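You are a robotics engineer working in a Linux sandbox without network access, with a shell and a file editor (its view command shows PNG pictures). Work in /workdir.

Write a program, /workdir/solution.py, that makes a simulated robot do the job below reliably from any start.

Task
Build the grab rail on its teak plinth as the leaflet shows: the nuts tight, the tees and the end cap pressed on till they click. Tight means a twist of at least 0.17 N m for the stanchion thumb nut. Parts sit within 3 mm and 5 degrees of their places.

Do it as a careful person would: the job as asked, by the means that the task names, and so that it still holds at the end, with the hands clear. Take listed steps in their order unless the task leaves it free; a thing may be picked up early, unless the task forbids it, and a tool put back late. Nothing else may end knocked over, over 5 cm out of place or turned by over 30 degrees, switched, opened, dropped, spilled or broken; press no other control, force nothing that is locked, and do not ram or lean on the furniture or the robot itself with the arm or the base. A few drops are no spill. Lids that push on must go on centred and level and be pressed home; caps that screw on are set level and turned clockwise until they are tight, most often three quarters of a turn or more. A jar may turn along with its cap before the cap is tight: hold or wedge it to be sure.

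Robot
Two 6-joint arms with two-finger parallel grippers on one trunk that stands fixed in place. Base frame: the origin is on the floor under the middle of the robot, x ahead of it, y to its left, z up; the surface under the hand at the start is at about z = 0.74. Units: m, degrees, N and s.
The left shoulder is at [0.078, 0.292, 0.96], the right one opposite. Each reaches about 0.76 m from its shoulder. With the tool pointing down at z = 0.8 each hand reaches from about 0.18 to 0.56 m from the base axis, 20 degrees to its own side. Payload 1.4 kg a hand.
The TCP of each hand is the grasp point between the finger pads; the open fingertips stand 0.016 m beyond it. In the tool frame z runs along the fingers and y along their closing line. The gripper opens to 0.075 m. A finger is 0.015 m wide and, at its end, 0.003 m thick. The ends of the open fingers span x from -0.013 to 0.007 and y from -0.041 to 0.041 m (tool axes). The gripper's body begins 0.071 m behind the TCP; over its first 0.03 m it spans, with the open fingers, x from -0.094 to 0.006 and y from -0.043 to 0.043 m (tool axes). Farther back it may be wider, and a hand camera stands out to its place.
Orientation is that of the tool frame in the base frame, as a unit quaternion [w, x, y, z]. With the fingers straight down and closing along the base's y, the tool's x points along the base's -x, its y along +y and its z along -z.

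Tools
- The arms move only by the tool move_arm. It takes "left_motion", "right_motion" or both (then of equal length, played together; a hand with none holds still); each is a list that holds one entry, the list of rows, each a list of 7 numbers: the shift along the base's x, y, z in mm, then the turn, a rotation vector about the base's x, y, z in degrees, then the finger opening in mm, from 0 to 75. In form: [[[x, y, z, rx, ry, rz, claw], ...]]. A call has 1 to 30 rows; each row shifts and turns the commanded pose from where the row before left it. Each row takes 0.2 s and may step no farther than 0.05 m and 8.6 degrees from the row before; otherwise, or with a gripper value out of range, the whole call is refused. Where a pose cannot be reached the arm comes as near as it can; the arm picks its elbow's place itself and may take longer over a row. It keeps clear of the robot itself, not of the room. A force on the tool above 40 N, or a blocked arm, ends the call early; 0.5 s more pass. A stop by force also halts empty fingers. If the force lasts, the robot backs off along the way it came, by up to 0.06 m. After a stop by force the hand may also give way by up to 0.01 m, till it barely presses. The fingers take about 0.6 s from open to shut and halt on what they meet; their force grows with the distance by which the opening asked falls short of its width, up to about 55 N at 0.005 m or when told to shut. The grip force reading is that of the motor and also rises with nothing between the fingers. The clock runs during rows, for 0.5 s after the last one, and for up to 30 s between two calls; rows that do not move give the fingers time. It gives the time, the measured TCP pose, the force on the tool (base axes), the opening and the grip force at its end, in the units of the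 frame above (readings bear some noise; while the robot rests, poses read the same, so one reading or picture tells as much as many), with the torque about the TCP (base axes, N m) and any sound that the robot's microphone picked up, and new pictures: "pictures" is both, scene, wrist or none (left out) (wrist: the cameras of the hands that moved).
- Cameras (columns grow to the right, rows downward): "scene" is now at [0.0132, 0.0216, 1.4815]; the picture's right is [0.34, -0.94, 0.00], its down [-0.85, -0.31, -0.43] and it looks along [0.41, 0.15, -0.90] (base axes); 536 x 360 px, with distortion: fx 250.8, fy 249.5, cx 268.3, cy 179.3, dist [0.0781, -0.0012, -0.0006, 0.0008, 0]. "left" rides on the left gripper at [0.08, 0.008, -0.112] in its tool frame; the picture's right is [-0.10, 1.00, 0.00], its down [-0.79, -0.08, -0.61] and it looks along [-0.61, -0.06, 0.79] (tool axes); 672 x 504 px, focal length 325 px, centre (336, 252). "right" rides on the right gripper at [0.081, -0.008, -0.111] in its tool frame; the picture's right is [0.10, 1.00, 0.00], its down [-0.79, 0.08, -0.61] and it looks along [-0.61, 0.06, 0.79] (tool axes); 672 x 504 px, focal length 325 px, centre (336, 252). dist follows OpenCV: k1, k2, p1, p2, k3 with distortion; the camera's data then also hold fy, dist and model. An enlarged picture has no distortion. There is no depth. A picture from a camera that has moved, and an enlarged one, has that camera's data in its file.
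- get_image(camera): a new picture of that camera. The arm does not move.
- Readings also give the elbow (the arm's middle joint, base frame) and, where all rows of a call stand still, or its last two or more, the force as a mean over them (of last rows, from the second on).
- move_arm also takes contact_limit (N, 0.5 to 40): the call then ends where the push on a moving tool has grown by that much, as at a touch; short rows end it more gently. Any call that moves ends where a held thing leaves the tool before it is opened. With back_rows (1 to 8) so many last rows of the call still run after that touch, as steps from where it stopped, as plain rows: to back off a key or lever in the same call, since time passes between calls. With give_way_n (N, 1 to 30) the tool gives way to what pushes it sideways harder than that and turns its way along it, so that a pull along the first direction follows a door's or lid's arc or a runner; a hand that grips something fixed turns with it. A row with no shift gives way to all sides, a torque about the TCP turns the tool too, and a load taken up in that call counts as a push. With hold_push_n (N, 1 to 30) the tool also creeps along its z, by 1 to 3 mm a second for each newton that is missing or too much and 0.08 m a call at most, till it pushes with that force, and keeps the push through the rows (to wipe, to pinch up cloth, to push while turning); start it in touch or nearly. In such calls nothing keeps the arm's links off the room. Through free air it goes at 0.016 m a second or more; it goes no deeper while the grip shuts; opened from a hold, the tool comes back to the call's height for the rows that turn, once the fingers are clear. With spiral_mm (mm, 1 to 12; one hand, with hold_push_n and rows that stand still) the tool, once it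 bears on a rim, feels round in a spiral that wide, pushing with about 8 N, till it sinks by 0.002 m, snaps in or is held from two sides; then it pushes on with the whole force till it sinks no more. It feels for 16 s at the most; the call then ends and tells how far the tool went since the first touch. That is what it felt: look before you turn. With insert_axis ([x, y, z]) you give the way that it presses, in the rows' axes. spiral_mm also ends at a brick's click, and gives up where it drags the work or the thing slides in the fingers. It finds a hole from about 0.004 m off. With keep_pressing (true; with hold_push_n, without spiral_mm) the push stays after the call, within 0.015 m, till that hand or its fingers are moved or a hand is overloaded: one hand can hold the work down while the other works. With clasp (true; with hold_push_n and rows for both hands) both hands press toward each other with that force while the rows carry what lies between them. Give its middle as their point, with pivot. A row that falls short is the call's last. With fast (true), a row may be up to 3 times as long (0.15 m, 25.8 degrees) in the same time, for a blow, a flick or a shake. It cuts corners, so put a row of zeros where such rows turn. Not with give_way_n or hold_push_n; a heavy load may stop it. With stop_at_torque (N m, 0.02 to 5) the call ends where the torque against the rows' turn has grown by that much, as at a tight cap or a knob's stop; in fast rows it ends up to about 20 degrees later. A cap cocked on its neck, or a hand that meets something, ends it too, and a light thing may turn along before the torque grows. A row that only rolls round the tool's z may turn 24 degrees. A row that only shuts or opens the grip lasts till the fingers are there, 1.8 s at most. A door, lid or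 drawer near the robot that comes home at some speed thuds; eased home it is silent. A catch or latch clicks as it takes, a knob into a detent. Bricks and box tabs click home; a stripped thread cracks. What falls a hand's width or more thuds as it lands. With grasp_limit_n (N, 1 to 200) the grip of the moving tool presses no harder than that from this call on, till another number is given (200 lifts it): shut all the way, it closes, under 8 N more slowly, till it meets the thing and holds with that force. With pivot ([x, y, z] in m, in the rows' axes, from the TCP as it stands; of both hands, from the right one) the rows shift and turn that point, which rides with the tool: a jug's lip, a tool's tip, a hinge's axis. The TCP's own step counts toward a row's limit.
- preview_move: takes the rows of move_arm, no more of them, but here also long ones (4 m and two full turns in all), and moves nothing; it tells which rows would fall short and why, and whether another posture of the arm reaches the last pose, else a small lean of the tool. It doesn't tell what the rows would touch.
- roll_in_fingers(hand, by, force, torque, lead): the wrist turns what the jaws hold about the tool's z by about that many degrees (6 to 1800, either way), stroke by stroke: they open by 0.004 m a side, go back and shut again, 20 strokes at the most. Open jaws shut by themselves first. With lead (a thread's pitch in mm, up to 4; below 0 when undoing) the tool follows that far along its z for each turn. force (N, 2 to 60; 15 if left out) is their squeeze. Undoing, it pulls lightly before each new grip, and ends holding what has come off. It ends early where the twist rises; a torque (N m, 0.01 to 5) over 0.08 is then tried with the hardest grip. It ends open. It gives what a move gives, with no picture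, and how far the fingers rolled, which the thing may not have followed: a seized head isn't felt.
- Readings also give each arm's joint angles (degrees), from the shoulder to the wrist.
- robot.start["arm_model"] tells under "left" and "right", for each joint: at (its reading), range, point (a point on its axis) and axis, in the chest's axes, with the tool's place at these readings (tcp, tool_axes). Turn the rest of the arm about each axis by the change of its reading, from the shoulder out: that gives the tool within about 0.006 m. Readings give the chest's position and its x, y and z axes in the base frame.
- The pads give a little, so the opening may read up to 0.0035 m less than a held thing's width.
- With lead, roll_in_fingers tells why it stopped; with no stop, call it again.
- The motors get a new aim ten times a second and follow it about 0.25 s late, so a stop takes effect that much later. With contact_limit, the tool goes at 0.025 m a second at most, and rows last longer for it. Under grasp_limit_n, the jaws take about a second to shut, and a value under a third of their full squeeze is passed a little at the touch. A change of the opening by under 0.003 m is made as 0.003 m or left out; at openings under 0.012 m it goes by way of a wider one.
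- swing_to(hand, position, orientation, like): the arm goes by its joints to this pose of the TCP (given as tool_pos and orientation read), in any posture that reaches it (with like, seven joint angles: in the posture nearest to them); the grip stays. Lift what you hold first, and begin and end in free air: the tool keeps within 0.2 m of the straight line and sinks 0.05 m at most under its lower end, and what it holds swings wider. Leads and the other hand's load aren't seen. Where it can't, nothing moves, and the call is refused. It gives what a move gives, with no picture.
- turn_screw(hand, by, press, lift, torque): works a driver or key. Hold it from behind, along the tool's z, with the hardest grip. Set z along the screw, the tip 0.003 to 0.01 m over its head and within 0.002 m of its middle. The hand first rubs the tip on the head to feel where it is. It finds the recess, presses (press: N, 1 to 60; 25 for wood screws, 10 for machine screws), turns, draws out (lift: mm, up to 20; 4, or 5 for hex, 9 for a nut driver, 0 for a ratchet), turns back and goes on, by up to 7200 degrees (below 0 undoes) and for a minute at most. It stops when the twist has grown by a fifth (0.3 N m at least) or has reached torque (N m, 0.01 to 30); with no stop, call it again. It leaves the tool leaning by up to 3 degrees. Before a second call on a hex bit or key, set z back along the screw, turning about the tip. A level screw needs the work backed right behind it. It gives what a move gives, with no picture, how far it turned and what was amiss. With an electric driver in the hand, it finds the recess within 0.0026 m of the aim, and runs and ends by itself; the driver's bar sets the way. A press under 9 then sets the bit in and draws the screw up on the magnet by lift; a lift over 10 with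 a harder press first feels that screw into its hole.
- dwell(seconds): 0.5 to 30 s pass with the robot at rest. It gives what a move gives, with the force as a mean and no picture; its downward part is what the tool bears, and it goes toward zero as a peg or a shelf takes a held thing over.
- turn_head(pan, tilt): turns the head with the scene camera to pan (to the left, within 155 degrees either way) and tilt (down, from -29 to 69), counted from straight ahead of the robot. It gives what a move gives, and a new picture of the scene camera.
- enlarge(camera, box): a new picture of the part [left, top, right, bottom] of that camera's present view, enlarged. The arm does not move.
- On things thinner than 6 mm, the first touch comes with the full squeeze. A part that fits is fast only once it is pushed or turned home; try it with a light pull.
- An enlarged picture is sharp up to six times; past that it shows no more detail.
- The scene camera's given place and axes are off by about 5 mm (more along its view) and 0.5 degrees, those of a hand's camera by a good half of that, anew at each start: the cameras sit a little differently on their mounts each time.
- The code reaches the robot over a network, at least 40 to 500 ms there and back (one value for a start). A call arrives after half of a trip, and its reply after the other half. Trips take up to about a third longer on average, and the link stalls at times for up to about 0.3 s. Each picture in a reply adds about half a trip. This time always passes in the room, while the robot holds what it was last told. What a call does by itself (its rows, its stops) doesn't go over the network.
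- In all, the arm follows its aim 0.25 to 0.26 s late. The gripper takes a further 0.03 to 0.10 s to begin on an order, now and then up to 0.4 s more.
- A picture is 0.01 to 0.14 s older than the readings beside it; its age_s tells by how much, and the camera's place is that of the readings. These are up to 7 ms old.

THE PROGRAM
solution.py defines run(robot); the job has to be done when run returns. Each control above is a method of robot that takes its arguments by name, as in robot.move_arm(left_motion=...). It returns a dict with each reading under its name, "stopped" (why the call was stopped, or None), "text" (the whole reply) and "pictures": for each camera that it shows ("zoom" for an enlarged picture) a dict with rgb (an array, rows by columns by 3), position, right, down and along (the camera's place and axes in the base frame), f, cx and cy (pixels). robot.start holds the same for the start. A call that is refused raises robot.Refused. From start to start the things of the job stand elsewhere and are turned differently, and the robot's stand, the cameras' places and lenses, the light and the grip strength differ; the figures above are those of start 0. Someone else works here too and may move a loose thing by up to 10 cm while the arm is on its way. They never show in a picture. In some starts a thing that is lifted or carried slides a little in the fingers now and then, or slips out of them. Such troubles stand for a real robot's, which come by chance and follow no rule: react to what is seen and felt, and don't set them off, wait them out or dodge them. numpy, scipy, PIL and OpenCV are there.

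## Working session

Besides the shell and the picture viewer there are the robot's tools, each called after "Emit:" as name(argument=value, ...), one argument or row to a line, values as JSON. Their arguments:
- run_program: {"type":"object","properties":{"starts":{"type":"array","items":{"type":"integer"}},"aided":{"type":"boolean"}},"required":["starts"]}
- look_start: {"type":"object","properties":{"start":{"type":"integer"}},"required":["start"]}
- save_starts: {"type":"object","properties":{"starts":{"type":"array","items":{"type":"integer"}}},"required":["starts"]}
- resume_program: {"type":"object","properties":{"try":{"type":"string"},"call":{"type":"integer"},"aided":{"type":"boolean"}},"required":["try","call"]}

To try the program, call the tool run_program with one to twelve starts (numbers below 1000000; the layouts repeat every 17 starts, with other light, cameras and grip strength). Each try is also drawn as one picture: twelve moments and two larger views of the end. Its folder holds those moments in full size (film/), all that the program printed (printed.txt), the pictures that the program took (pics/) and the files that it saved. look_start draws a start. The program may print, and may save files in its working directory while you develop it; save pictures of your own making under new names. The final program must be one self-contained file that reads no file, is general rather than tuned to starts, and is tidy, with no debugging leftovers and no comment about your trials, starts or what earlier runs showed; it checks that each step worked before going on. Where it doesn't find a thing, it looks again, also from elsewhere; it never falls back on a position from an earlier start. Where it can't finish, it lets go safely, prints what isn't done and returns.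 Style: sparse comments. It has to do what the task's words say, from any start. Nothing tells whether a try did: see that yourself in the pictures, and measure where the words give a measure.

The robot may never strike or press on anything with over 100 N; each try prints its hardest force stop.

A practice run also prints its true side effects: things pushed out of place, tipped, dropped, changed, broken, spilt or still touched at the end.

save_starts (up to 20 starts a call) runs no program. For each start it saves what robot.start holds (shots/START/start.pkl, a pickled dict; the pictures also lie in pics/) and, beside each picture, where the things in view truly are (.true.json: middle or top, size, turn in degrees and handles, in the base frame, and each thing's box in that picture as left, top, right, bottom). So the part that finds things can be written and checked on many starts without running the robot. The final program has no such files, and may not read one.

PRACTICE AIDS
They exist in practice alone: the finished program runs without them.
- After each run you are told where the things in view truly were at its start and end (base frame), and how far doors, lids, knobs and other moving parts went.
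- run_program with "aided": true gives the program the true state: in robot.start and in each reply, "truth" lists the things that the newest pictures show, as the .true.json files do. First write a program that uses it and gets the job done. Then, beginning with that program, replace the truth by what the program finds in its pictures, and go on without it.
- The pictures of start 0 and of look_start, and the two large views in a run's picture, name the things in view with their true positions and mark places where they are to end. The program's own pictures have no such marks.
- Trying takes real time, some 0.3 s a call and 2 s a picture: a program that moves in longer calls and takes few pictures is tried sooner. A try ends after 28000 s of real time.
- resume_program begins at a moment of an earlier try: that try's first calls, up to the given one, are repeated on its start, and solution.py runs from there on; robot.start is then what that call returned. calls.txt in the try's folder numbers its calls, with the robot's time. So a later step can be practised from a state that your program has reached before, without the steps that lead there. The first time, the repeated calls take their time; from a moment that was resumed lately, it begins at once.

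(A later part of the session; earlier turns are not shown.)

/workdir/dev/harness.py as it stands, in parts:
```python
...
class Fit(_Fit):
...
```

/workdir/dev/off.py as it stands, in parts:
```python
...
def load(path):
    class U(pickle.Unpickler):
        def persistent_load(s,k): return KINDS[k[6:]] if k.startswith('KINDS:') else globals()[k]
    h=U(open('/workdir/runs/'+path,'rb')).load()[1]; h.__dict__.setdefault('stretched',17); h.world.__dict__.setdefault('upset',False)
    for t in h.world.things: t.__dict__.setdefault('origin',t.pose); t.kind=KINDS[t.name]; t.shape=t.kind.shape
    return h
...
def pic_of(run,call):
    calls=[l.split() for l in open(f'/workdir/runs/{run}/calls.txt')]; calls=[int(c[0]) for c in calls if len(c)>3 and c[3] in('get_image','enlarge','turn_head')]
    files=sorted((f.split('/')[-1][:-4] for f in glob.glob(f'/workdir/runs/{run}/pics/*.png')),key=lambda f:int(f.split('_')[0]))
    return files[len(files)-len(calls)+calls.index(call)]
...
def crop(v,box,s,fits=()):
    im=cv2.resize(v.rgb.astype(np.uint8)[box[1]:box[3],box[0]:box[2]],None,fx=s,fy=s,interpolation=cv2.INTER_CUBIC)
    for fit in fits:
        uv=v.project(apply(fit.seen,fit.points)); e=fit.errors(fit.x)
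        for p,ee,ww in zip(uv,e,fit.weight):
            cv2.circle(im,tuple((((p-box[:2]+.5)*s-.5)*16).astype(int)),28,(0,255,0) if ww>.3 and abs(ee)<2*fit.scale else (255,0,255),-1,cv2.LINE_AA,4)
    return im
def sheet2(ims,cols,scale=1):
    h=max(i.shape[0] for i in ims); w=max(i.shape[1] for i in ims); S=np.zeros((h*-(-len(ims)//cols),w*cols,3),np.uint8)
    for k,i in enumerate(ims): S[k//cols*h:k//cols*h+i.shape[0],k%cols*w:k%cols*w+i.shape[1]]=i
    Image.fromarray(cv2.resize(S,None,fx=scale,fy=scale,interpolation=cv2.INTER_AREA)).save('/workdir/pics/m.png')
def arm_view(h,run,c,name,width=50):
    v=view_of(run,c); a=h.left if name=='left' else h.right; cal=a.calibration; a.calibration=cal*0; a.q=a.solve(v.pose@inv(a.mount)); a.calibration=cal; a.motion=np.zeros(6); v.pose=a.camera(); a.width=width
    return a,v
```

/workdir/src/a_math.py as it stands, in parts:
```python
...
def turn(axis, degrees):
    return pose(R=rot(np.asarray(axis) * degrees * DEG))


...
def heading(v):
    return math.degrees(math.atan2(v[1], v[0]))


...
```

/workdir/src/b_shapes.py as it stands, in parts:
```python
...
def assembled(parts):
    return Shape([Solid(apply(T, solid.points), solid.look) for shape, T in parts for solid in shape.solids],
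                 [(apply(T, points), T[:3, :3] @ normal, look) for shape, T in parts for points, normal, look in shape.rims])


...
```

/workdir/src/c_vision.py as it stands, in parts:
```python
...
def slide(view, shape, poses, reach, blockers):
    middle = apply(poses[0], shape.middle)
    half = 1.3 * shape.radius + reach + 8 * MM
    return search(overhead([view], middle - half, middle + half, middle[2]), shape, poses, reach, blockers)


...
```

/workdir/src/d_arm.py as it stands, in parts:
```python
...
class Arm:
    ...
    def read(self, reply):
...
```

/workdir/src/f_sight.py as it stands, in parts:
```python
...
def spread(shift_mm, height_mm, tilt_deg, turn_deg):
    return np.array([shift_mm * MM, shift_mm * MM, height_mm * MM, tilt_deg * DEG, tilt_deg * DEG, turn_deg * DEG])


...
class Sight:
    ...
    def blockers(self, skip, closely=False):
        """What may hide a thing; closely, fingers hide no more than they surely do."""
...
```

View /workdir/pics/m.png

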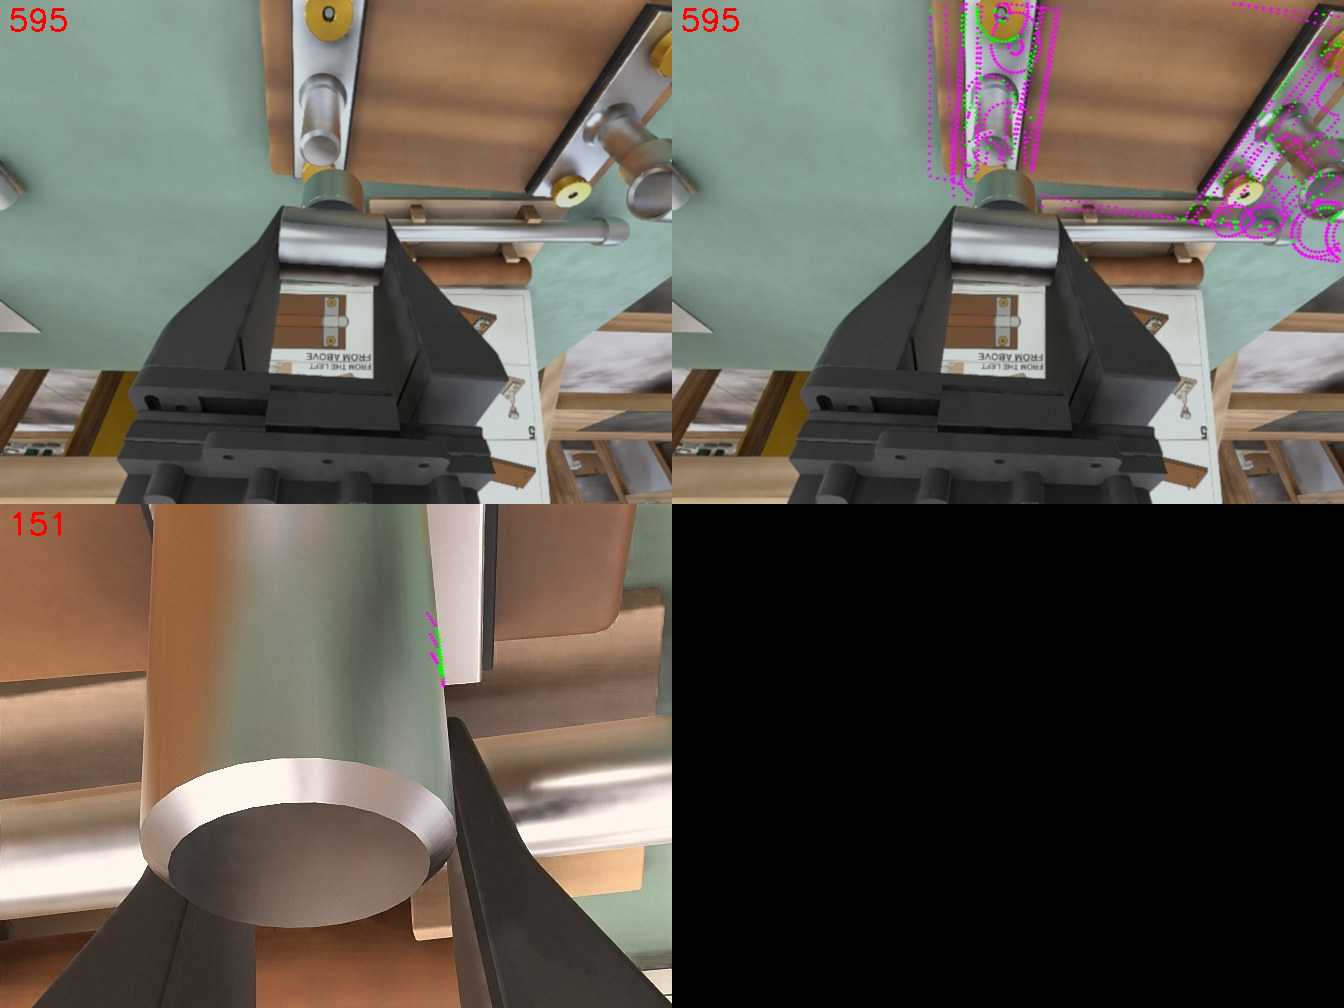

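```bash
cd /workdir && cat > dev/x3.py <<'EOF'
exec(open('/workdir/dev/off.py').read())
np.set_printoptions(precision=1,suppress=True,linewidth=200)
h=load('068_start209/ck_11.pkl'); w=h.world
a,v=arm_view(h,'068_start209',595,'right',39); print(a.q/DEG, a.calibration[:6]/DEG,a.calibration[15:21]/UNITS)
h.left.q=PARK.copy()
plinth,mounted=w.plinth,w.mounted(); parts=[(PLINTH,FLAT)]+[(t.shape,t.seat) for t in mounted]
bl=h.sight.blockers([plinth,*mounted]); frame=h.sight.calibrator.plinth()
print(frame[:3,3]/MM,heading(frame[:3,0]))
res=slide(v,assembled(parts),[frame@turn(EZ,a) for a in np.arange(-5,6,2.5)],25*MM,bl)
for s,T in res: print('%.2f'%s,gap(frame,T)/UNITS)
f=Fit(v,frame,parts,spread(15,10,3,4),(25,16,10,6,4,2.5,1.5,1),bl); print(f.share,f.count,f.x/UNITS)
g=Fit(v,res[0][1],parts,spread(15,10,3,4),(25,16,10,6,4,2.5,1.5,1),bl); print(g.share,g.count,g.x/UNITS)
sheet2([crop(v,np.array([0,0,672,504]),1,[f]),crop(v,np.array([0,0,672,504]),1,[g])],2)
import json; print(json.load(open('/workdir/runs/068_start209/pics/'+pic_of('068_start209',595)+'.json')))
EOF
python3 dev/x3.py; sed -n 590,598p runs/068_start209/calls.txt; grep -h 'TRUTH' runs/068_start209/all.txt | tail -8
```

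```text
[43.8 64.8 25.  85.7 98.4 43.1] [-0.9 -0.5 -0.3 -1.8 -1.6  1.4] [ 1.4 -1.6  6.   0.3  0.   0. ]
[427.  146.2 740. ] -1.8389026205332708
0.39 [ -4. -16.   0.   0.   0.  -5.]
0.38 [-18.  -25.    0.    0.    0.    2.5]
0.37 [-19. -25.   0.   0.   0.   0.]
0.37 [-11.  -10.    0.    0.    0.   -2.5]
0.35 [-20.  -7.   0.   0.   0.   5.]
0.260273801980122 204.05466075241566 [  3.5 -10.   -1.    1.1  -2.5   1.5]
0.24869326985480047 202.4363216618076 [  2.8   1.3 -15.2   1.   -1.4   0.1]
{'position': [0.3146, 0.0412, 0.9871], 'right': [-0.1004, 0.9926, -0.0683], 'down': [0.681, 0.1186, 0.7226], 'along': [0.7253, 0.0261, -0.6879], 'f': 325.2, 'cx': 336.0, 'cy': 252.0, 'age_s': 0.031}
590 1173.8 s enlarge
591 1176.4 s move_arm
592 1178.0 s move_arm
593 1179.0 s move_arm
594 1181.7 s move_arm
595 1181.9 s get_image
596 1183.7 s move_arm
597 1184.9 s move_arm
598 1188.8 s move_arm
[450 876s]    TRUTH right nut rel [-0.   0.1 -1.9] plinth [10.7  0.3  2. ] yaw 38
[453 879s]    TRUTH right nut rel [-0.1 -0.1 -2.4] plinth [11.2  0.4  2.4] yaw 38
[455 881s]    TRUTH right nut rel [-0.4 -0.5 -1.9] plinth [11.1  0.6  2.1] yaw 38
[540 1080s]    TRUTH left tee rel [-0.1  1.7 -2.6] plinth [10.7 -0.5  2.7] yaw -2
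[543 1083s]    TRUTH left tee rel [ 0.5  0.8 -2.7] plinth [10.6 -0.8  2.6] yaw -1
[546 1086s]    TRUTH left tee rel [ 0.8  0.8 -2.7] plinth [10.4 -0.9  2.4] yaw -2
[549 1089s]    TRUTH left tee rel [ 0.5  1.  -2.7] plinth [10.4 -1.   2.6] yaw -2
[551 1091s]    TRUTH left tee rel [ 1.1  1.5 -3.3] plinth [10.5 -1.3  2.6] yaw -2
```

View /workdir/pics/m.png

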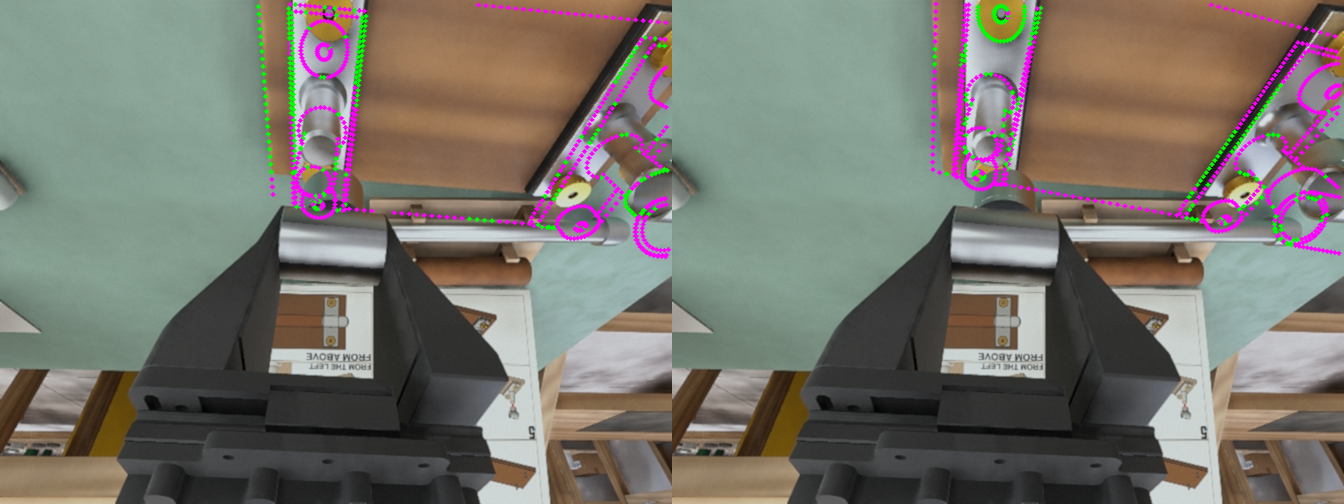

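```bash
cd /workdir && cat > solution.py <<'EOF'
import glob,traceback
for _f in sorted(glob.glob('/workdir/src/*.py'))+['/workdir/dev/harness.py']: exec(compile(open(_f).read(),_f,'exec'))
def run(robot):
    def show(tag,r): print(tag,r.get('time'),r['right_joint angles'],r['right_tool_pos'],r['right_ft_force'],r['right_ft_torque'],r.get('stopped'),[ (t['name'],t['centre'],t['yaw']) for t in r.get('truth',[]) if t['name'] in('tee fitting','teak plinth')])
    show('start',robot.start); print(robot.start['text'])
    for k in range(3):
        r=robot.get_image(camera='right'); p=r['pictures']['right']; print(p['position'],p['along'],[ (t['name'],t['centre'],t['yaw']) for t in r.get('truth',[]) if t['name'] in('tee fitting','teak plinth')])
    for k in range(4):
        show('dwell',robot.dwell(seconds=0.5))
        r=robot.get_image(camera='right'); p=r['pictures']['right']; print(p['position'],p['along'],[ (t['name'],t['centre'],t['yaw']) for t in r.get('truth',[]) if t['name'] in('tee fitting','teak plinth')])
EOF
```

```text
(no output)
```

Emit:
resume_program(
  try="068_start209",
  call=594,
  aided=true,
)

```text
start 209: the program ran to its end; ended at 1188 s after 11 calls; force stops 0; side effects: wj tee1 is still touched; picture: runs/072_start209/film.png
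truly, at the start (base frame, m): teak plinth middle [0.416, 0.147, 0.763], turned -92.0 degrees; stanchion pad middle [0.372, 0.343, 0.744], turned -85.0 degrees; rail stanchion middle [0.418, 0.409, 0.773], turned -92.0 degrees; stanchion pad middle [0.394, -0.058, 0.744], turned -96.0 degrees; rail stanchion middle [0.362, -0.162, 0.773], turned -108.0 degrees; leather grip middle [0.595, 0.199, 0.769], turned -177.0 degrees; grab rail tube middle [0.536, 0.205, 0.764], turned -177.0 degrees; tee fitting middle [0.535, 0.419, 0.755], turned 106.0 degrees; tee fitting middle [0.504, -0.145, 0.755], turned 104.0 degrees; stanchion thumb nut middle [0.6, 0.457, 0.747], turned -71.0 degrees; stanchion thumb nut middle [0.584, -0.238, 0.747], turned 161.0 degrees; stanchion thumb nut middle [0.609, -0.067, 0.747], turned 150.0 degrees; rail end cap middle [0.621, -0.001, 0.753], turned -137.0 degrees; teal vinyl pleat middle [0.34, -0.318, 0.756], turned 0.0 degrees; blue vinyl bolster middle [0.425, -0.318, 0.759], turned 0.0 degrees; tube rest middle [0.566, 0.198, 0.755], turned -87.0 degrees
truly, at the end (base frame, m): teak plinth middle [0.416, 0.147, 0.763], turned -92.0 degrees; stanchion pad middle [0.419, 0.246, 0.767], turned -92.0 degrees; rail stanchion middle [0.418, 0.246, 0.804], turned -92.0 degrees; stanchion pad middle [0.414, 0.047, 0.767], turned -92.0 degrees; rail stanchion middle [0.412, 0.047, 0.804], turned -92.0 degrees; leather grip middle [0.595, 0.199, 0.769], turned -177.0 degrees; grab rail tube middle [0.536, 0.205, 0.764], turned -177.0 degrees; tee fitting middle [0.418, 0.246, 0.842], turned 88.0 degrees; tee fitting middle [0.407, 0.044, 0.871], turned 88.0 degrees; stanchion thumb nut middle [0.369, 0.248, 0.782], turned 85.0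 degrees; stanchion thumb nut middle [0.469, 0.245, 0.782], turned -45.0 degrees; stanchion thumb nut middle [0.463, 0.045, 0.782], turned 168.0 degrees; stanchion thumb nut middle [0.363, 0.049, 0.782], turned 159.0 degrees; rail end cap middle [0.621, -0.001, 0.753], turned -137.0 degrees; tube rest middle [0.566, 0.198, 0.755], turned -87.0 degrees; grab rail leaflet middle [0.761, 0.12, 0.873], turned -89.0 degrees
.7, 86.3, 98.4, 43.1]
right_elbow: [0.2469, -0.1201, 1.0712]
right joints allow a turn about the tool's z of: [70.0, -10.0]
chest position: [-0.0001, 0.0001, 0.9602]
chest axes: [[1.0, 0.0, 0.0], [0.0, 1.0, 0.0], [0.0, 0.0, 1.0]]
head pan, tilt: [0.0, 58.0]
[0.3 0.  1. ] [ 0.7  0.  -0.7] [('teak plinth', [0.416, 0.147, 0.763], -92.0), ('tee fitting', [0.418, 0.246, 0.842], 88.0), ('tee fitting', [0.417, 0.053, 0.889], 88.0)]
[0.3 0.  1. ] [ 0.7  0.  -0.7] [('teak plinth', [0.416, 0.147, 0.763], -92.0), ('tee fitting', [0.418, 0.246, 0.842], 88.0), ('tee fitting', [0.413, 0.05, 0.883], 88.0)]
[0.3 0.  1. ] [ 0.7  0.  -0.7] [('teak plinth', [0.416, 0.147, 0.763], -92.0), ('tee fitting', [0.418, 0.246, 0.842], 88.0), ('tee fitting', [0.41, 0.046, 0.877], 88.0)]
dwell 1183.5 [43.9, 65.1, 0.0, 24.9, 85.9, 98.4, 43.1] [0.4094, 0.0434, 0.8867] [4.5, 3.9, 0.1] [-0.06, 0.08, -0.04] None [('teak plinth', [0.416, 0.147, 0.763], -92.0), ('tee fitting', [0.418, 0.246, 0.842], 88.0), ('tee fitting', [0.408, 0.044, 0.873], 88.0)]
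[0.3 0.  1. ] [ 0.7  0.  -0.7] [('teak plinth', [0.416, 0.147, 0.763], -92.0), ('tee fitting', [0.418, 0.246, 0.842], 88.0), ('tee fitting', [0.408, 0.044, 0.873], 88.0)]
dwell 1185.0 [43.9, 65.0, 0.0, 25.2, 85.7, 98.4, 43.1] [0.4094, 0.0433, 0.886] [6.5, 6.5, -0.3] [-0.11, 0.07, -0.01] None [('teak plinth', [0.416, 0.147, 0.763], -92.0), ('tee fitting', [0.418, 0.246, 0.842], 88.0), ('tee fitting', [0.408, 0.044, 0.873], 88.0)]
[0.3 0.  1. ] [ 0.7  0.  -0.7] [('teak plinth', [0.416, 0.147, 0.763], -92.0), ('tee fitting', [0.418, 0.246, 0.842], 88.0), ('tee fitting', [0.407, 0.044, 0.871], 88.0)]
dwell 1186.3 [43.9, 64.9, 0.0, 25.8, 85.4, 98.4, 43.1] [0.4088, 0.0433, 0.8846] [2.9, 2.8, 0.4] [-0.05, 0.02, 0.0] None [('teak plinth', [0.416, 0.147, 0.763], -92.0), ('tee fitting', [0.418, 0.246, 0.842], 88.0), ('tee fitting', [0.407, 0.044, 0.871], 88.0)]
[0.3 0.  1. ] [ 0.7  0.  -0.7] [('teak plinth', [0.416, 0.147, 0.763], -92.0), ('tee fitting', [0.418, 0.246, 0.842], 88.0), ('tee fitting', [0.407, 0.044, 0.871], 88.0)]
dwell 1187.7 [43.9, 64.9, 0.0, 25.8, 85.4, 98.4, 43.1] [0.4088, 0.0433, 0.8846] [3.5, 3.5, -1.7] [-0.05, 0.02, -0.03] None [('teak plinth', [0.416, 0.147, 0.763], -92.0), ('tee fitting', [0.418, 0.246, 0.842], 88.0), ('tee fitting', [0.407, 0.044, 0.871], 88.0)]
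[0.3 0.  1. ] [ 0.7  0.  -0.7] [('teak plinth', [0.416, 0.147, 0.763], -92.0), ('tee fitting', [0.418, 0.246, 0.842], 88.0), ('tee fitting', [0.407, 0.044, 0.871], 88.0)]
```

```bash
cd /workdir && cut -c1-250 runs/072_start209/printed.txt | head -30; tail -14 runs/072_start209/calls.txt; for f in runs/072_start209/pics/*right.json; do cat $f | tr -d ' \n' | cut -c1-200; echo; done | tail -9
```

```text
start 1181.7 [43.9, 65.1, 0.0, 24.7, 86.3, 98.4, 43.1] [0.4089, 0.0427, 0.8875] [5.3, 3.7, 1.1] [-0.05, 0.05, -0.04] None [('teak plinth', [0.416, 0.147, 0.763], -92.0), ('tee fitting', [0.418, 0.246, 0.842], 88.0), ('tee fitting', [0.417, 0.054, 0.8
time: 1181.7
left_tool_pos: [0.3368, 0.3038, 1.1523]
left_orientation: [0.7, 0.003, 0.714, 0.0]
left_ft_force: [0.1, 0.1, 1.3]
left_ft_torque: [-0.06, 0.07, -0.01]
left_width: 0.0496
left_gripper_force: 0.1
left_joint angles: [-2.0, -55.6, 0.0, 138.1, 8.5, 87.8, -0.3]
left_elbow: [-0.1379, 0.2931, 1.1091]
right_tool_pos: [0.4089, 0.0427, 0.8875]
right_orientation: [0.075, -0.004, 0.997, -0.03]
right_ft_force: [5.3, 3.7, 1.1]
right_ft_torque: [-0.05, 0.05, -0.04]
right_width: 0.0395
right_gripper_force: 53.3
right_joint angles: [43.9, 65.1, 0.0, 24.7, 86.3, 98.4, 43.1]
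right_elbow: [0.2469, -0.1201, 1.0712]
right joints allow a turn about the tool's z of: [70.0, -10.0]
chest position: [-0.0001, 0.0001, 0.9602]
chest axes: [[1.0, 0.0, 0.0], [0.0, 1.0, 0.0], [0.0, 0.0, 1.0]]
head pan, tilt: [0.0, 58.0]
[0.3 0.  1. ] [ 0.7  0.  -0.7] [('teak plinth', [0.416, 0.147, 0.763], -92.0), ('tee fitting', [0.418, 0.246, 0.842], 88.0), ('tee fitting', [0.417, 0.053, 0.889], 88.0)]
[0.3 0.  1. ] [ 0.7  0.  -0.7] [('teak plinth', [0.416, 0.147, 0.763], -92.0), ('tee fitting', [0.418, 0.246, 0.842], 88.0), ('tee fitting', [0.413, 0.05, 0.883], 88.0)]
[0.3 0.  1. ] [ 0.7  0.  -0.7] [('teak plinth', [0.416, 0.147, 0.763], -92.0), ('tee fitting', [0.418, 0.246, 0.842], 88.0), ('tee fitting', [0.41, 0.046, 0.877], 88.0)]
dwell 1183.5 [43.9, 65.1, 0.0, 24.9, 85.9, 98.4, 43.1] [0.4094, 0.0434, 0.8867] [4.5, 3.9, 0.1] [-0.06, 0.08, -0.04] None [('teak plinth', [0.416, 0.147, 0.763], -92.0), ('tee fitting', [0.418, 0.246, 0.842], 88.0), ('tee fitting', [0.408, 0.044, 0.8
[0.3 0.  1. ] [ 0.7  0.  -0.7] [('teak plinth', [0.416, 0.147, 0.763], -92.0), ('tee fitting', [0.418, 0.246, 0.842], 88.0), ('tee fitting', [0.408, 0.044, 0.873], 88.0)]
dwell 1185.0 [43.9, 65.0, 0.0, 25.2, 85.7, 98.4, 43.1] [0.4094, 0.0433, 0.886] [6.5, 6.5, -0.3] [-0.11, 0.07, -0.01] None [('teak plinth', [0.416, 0.147, 0.763], -92.0), ('tee fitting', [0.418, 0.246, 0.842], 88.0), ('tee fitting', [0.408, 0.044, 0.8
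[0.3 0.  1. ] [ 0.7  0.  -0.7] [('teak plinth', [0.416, 0.147, 0.763], -92.0), ('tee fitting', [0.418, 0.246, 0.842], 88.0), ('tee fitting', [0.407, 0.044, 0.871], 88.0)]
dwell 1186.3 [43.9, 64.9, 0.0, 25.8, 85.4, 98.4, 43.1] [0.4088, 0.0433, 0.8846] [2.9, 2.8, 0.4] [-0.05, 0.02, 0.0] None [('teak plinth', [0.416, 0.147, 0.763], -92.0), ('tee fitting', [0.418, 0.246, 0.842], 88.0), ('tee fitting', [0.407, 0.044, 0.871
592 1178.0 s move_arm
593 1179.0 s move_arm
594 1181.7 s move_arm
595 1181.9 s get_image
596 1182.1 s get_image
597 1182.3 s get_image
598 1183.5 s dwell
599 1183.8 s get_image
600 1185.0 s dwell
601 1185.1 s get_image
602 1186.3 s dwell
603 1186.5 s get_image
604 1187.7 s dwell
605 1187.8 s get_image

{"position":[0.3142,0.0409,0.9855],"right":[-0.1012,0.9922,-0.0719],"down":[0.6844,0.1218,0.7188],"along":[0.722,0.0236,-0.6915],"f":325.2,"cx":336.0,"cy":252.0,"age_s":0.034}

{"position":[0.3141,0.0409,0.9841],"right":[-0.1013,0.9922,-0.0718],"down":[0.6862,0.1219,0.7172],"along":[0.7204,0.0234,-0.6932],"f":325.2,"cx":336.0,"cy":252.0,"age_s":0.052}

{"position":[0.3141,0.0409,0.9839],"right":[-0.1015,0.9922,-0.0727],"down":[0.6862,0.1228,0.717],"along":[0.7203,0.023,-0.6933],"f":325.2,"cx":336.0,"cy":252.0,"age_s":0.048}

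{"position":[0.314,0.0409,0.9839],"right":[-0.1016,0.9921,-0.0727],"down":[0.6862,0.1228,0.717],"along":[0.7203,0.0231,-0.6933],"f":325.2,"cx":336.0,"cy":252.0,"age_s":0.033}
```

```bash
cd /workdir && cat dev/mk.sh dev/mock2.py; wc -l dev/mock.py; cat dev/mock.py | head -120
```

```text
#!/bin/bash
cd /workdir; export OMP_NUM_THREADS=1; (python3 dev/mock.py "$@" 0 1 2 3 4 5 6 7 8 > /tmp/m1.txt 2>&1 & python3 dev/mock.py "$@" 9 10 11 12 13 14 15 16 > /tmp/m2.txt 2>&1; wait); cat /tmp/m1.txt /tmp/m2.txt | grep -v 'is built' | sed -E 's/RELAY //g; s/\. +/ /g; s/\.\]/]/g; s/ corner.*//' | paste -sd' ' | sed 's/LAYOUT/\n/g' | cut -c1-260
# tumbled parts: python3 dev/mock2.py name rest_index layouts...
import sys
args=sys.argv[1:]; sys.argv=sys.argv[:1]
src=open('/workdir/dev/mock.py').read(); exec(src[:src.index("if __name__")])
name,ri=args[0],int(args[1]); STEP=dict(stanchion=4,nut=6,tee=10,cap=13,pad=2,grip=12,tube=12)[name]
for k in map(int,args[2:]):
    h=mock(k); w=h.world; steps=h.steps(); R=np.random.default_rng(k)
    for n,*s in steps[:STEP]: h.attempt(*s)
    LOG.clear(); t0=time.process_time(); w.upset=True
    loose=[t for t in w.all(name) if t.seat is None]; t=max(loose,key=lambda t:t.middle[1])
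    for o in loose:
        if o is not t: w.things.remove(o)
    sp=h.spots(t,t.middle+np.r_[R.normal(size=2)*.1,0]); p=sp[R.integers(min(6,len(sp)))][0] if sp else t.middle*(1,1,0)+TABLE*EZ
    t.pose=laid(t.shape,t.kind.rests[ri][0],p,[R.uniform(0,360)])[0]
    try: h.attempt(*steps[STEP][1:]); r='ok'
    except Exception as e: r='FAIL'
    print(name,ri,k,np.round(p/MM),r,'%.0fs'%(time.process_time()-t0),'; '.join(l[6:] for l in LOG if l.startswith('RELAY')),flush=True)
81 dev/mock.py
# offline planning test of the whole job: python3 dev/mock.py [-v] [-r seed] layouts...
exec(open('/workdir/dev/off.py').read())
import traceback
VERB='-v' in sys.argv
DEAD_BAND=DEAD_BAND*1e-3; KINDS['tube'].weight=0
LOG=[]
def note(*a):
    if a[0] in('retake','window'): LOG.append(a[0]+' '+' '.join(str(np.round(x,1)) if isinstance(x,np.ndarray) else str(x) for x in a[1:]))
def note_trouble(h,step,e):
    tb=traceback.extract_tb(e.__traceback__)
    print('   TROUBLE',step.__name__,type(e).__name__,e,'@','>'.join(f.name for f in tb[1:]),tb[-1].lineno,flush=True); globals()['TB']=e.__traceback__
def checkpoint(h,k): pass
def nut_truth(n): pass
class Eyes(Sight):
    def plinth(s,arm,view,reach=0,learn=True): s.world.settle(); s.calibrator.views[arm]=s.calibrator.views.get(arm,0)+1; return True
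    def loose(s,*a,**k): return True
    def fingers(s,*a): pass
    def seated(s,view,thing,*a): return thing.seat
    def held(s,*a): s.world.settle(); return True
    def watched(s,*a): s.world.settle(); return True
    def in_tees(s,*a): return True
    def grip_offset(s,v): s.n=getattr(s,'n',0)+1; return -2.5 if s.n==1 else 0
class Mock(Job):
    rows_n=0; low=(99,)
    def play(s,aims,**o):
        for arm,rows in aims.items():
            if arm.room(rows[:,:6]).min()<-1: print('   LIMIT',arm.name,traceback.extract_stack()[-3].name,traceback.extract_stack()[-2].name)
            arm.q=rows[-1,:6].copy(); arm.aim=arm.q.copy(); arm.in_step=True
            if rows.shape[1]>6: arm.claw=rows[-1,6]
            if arm.claw>0: arm.width=arm.claw
        s.rows_n+=max(map(len,aims.values()))+3
    def regain_step(s,arm): arm.in_step=True
    def look(s,*a): return type('V',(),dict(pose=FLAT))()
    def set_claw(s,arm,opening,squeeze=200):
        arm.claw=opening; f=sys._getframe(1).f_locals
        arm.width=opening or (f['best'].width if 'best' in f else f['grasp'].width if 'grasp' in f else 6)
    def survey(s):
        for a in s.arms: s.park(a)
        s.plinth_from_head=s.world.plinth.middle
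    def inspect(s): s.park(s.right)
    def press(s,*a):
        for arm,T in a[0].items(): assert not np.isnan(s.strain(arm,T,a[1][arm])).any()
        return True
    def pick(s,arm,thing,grasp):
        T=thing.pose@grasp.tool
        LOG.append('pick %s %s lean %.0f q %s'%(thing.name,arm.name,math.degrees(math.acos(min(1,-T[2,2]))),np.round(arm.solve(T)/DEG)))
        super().pick(arm,thing,grasp)
    def put_down(s,arm,place):
        LOG.append('RELAY %s %s'%(arm.load.name,np.round(place[:3,3]/MM))); super().put_down(arm,place)
    def screw(s,nut):
        arm,pitch,first,last=s.stroke_window(nut); note('window',arm.name,pitch,first-last)
        s.park(s.other(arm)); arm.claw=36
        s.travel(arm,arm.solve(shift(z=25*MM)@s.nut_tool(nut,first,pitch))); s.run_up(arm,shift(z=14*MM)@s.nut_tool(nut,first,pitch),-EZ)
        nut.seat=shift(*nut.seat[:2,3],PLATE_TOP*MM); s.advance(arm,s.nut_tool(nut,last,pitch)); s.withdraw(arm); s.rows_n+=600*90/(first-last)
    def shove(s,y): return super().shove(max(y,TUBE_HOME))
    def leave_tube(s): LOG.append('RELAY let go at %.0f'%s.tube_place()); super().leave_tube()
    def start_tube(s): super().start_tube(); LOG.append('RELAY tube y %.0f x %.1f q6 %.0f room %.0f'%(inv(s.left.load.grip)[1,3]/MM,s.left.load.grip[0,1],s.left.q[5]/DEG,s.left.room(s.left.q)))
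    def drag(s,goals):
        w=s.world; super().drag(goals)
        push=apply(goals[0],PLINTH.points)[:,0].max()-apply(w.one('rest').pose,REST.points)[:,0].min()
        for n in('rest','tube','grip'): w.one(n).pose[0,3]+=max(0,push)
    def attempt(s,step,*what,tries=6): return super().attempt(step,*what,tries=1)
    def give_up(s): s.failed=True
def mock(k,seed=0):
    h=offline(k); h.__class__=Mock; h.sight.__class__=Eyes; w=h.world; R=np.random.default_rng(seed*100+k)
    things,w.corner,cl=pickle.load(open(f'/workdir/worlds/{k}.pkl','rb')); w.things=[Thing(*t) for t in things]; w.clutter=[Shape([Solid(c)]) for c in cl]
    for a in h.arms:
        a.calibration[:]=0
        if seed: a.calibration[:6]=R.normal(size=6)*1.6*DEG
    return h
if __name__=='__main__':
    args=[a for a in sys.argv[1:] if a!='-v']; seed=first=0
    while args and args[0][0]=='-':
        if args[0]=='-r': seed=int(args[1])
        if args[0]=='-f': first=int(args[1])
        args=args[2:]
    for k in map(int,args or range(17)):
        h=mock(k,seed); LOG.clear(); t=time.process_time(); w=h.world
        print('LAYOUT',k,np.round(w.plinth.pose[:2,3]/MM),'corner',np.round(w.corner/MM),{n:len(w.all(n)) for n,l in LOOKS.items() if len(w.all(n))!=l[0]} or '',flush=True)
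        h.build(first)
        print('   cpu %.0f s, %.0f s of rows;'%(time.process_time()-t,h.rows_n*.2),'; '.join(l for l in LOG if VERB or l.startswith('RELAY')).replace('; ','\n      ' if VERB else '; '),flush=True)
```

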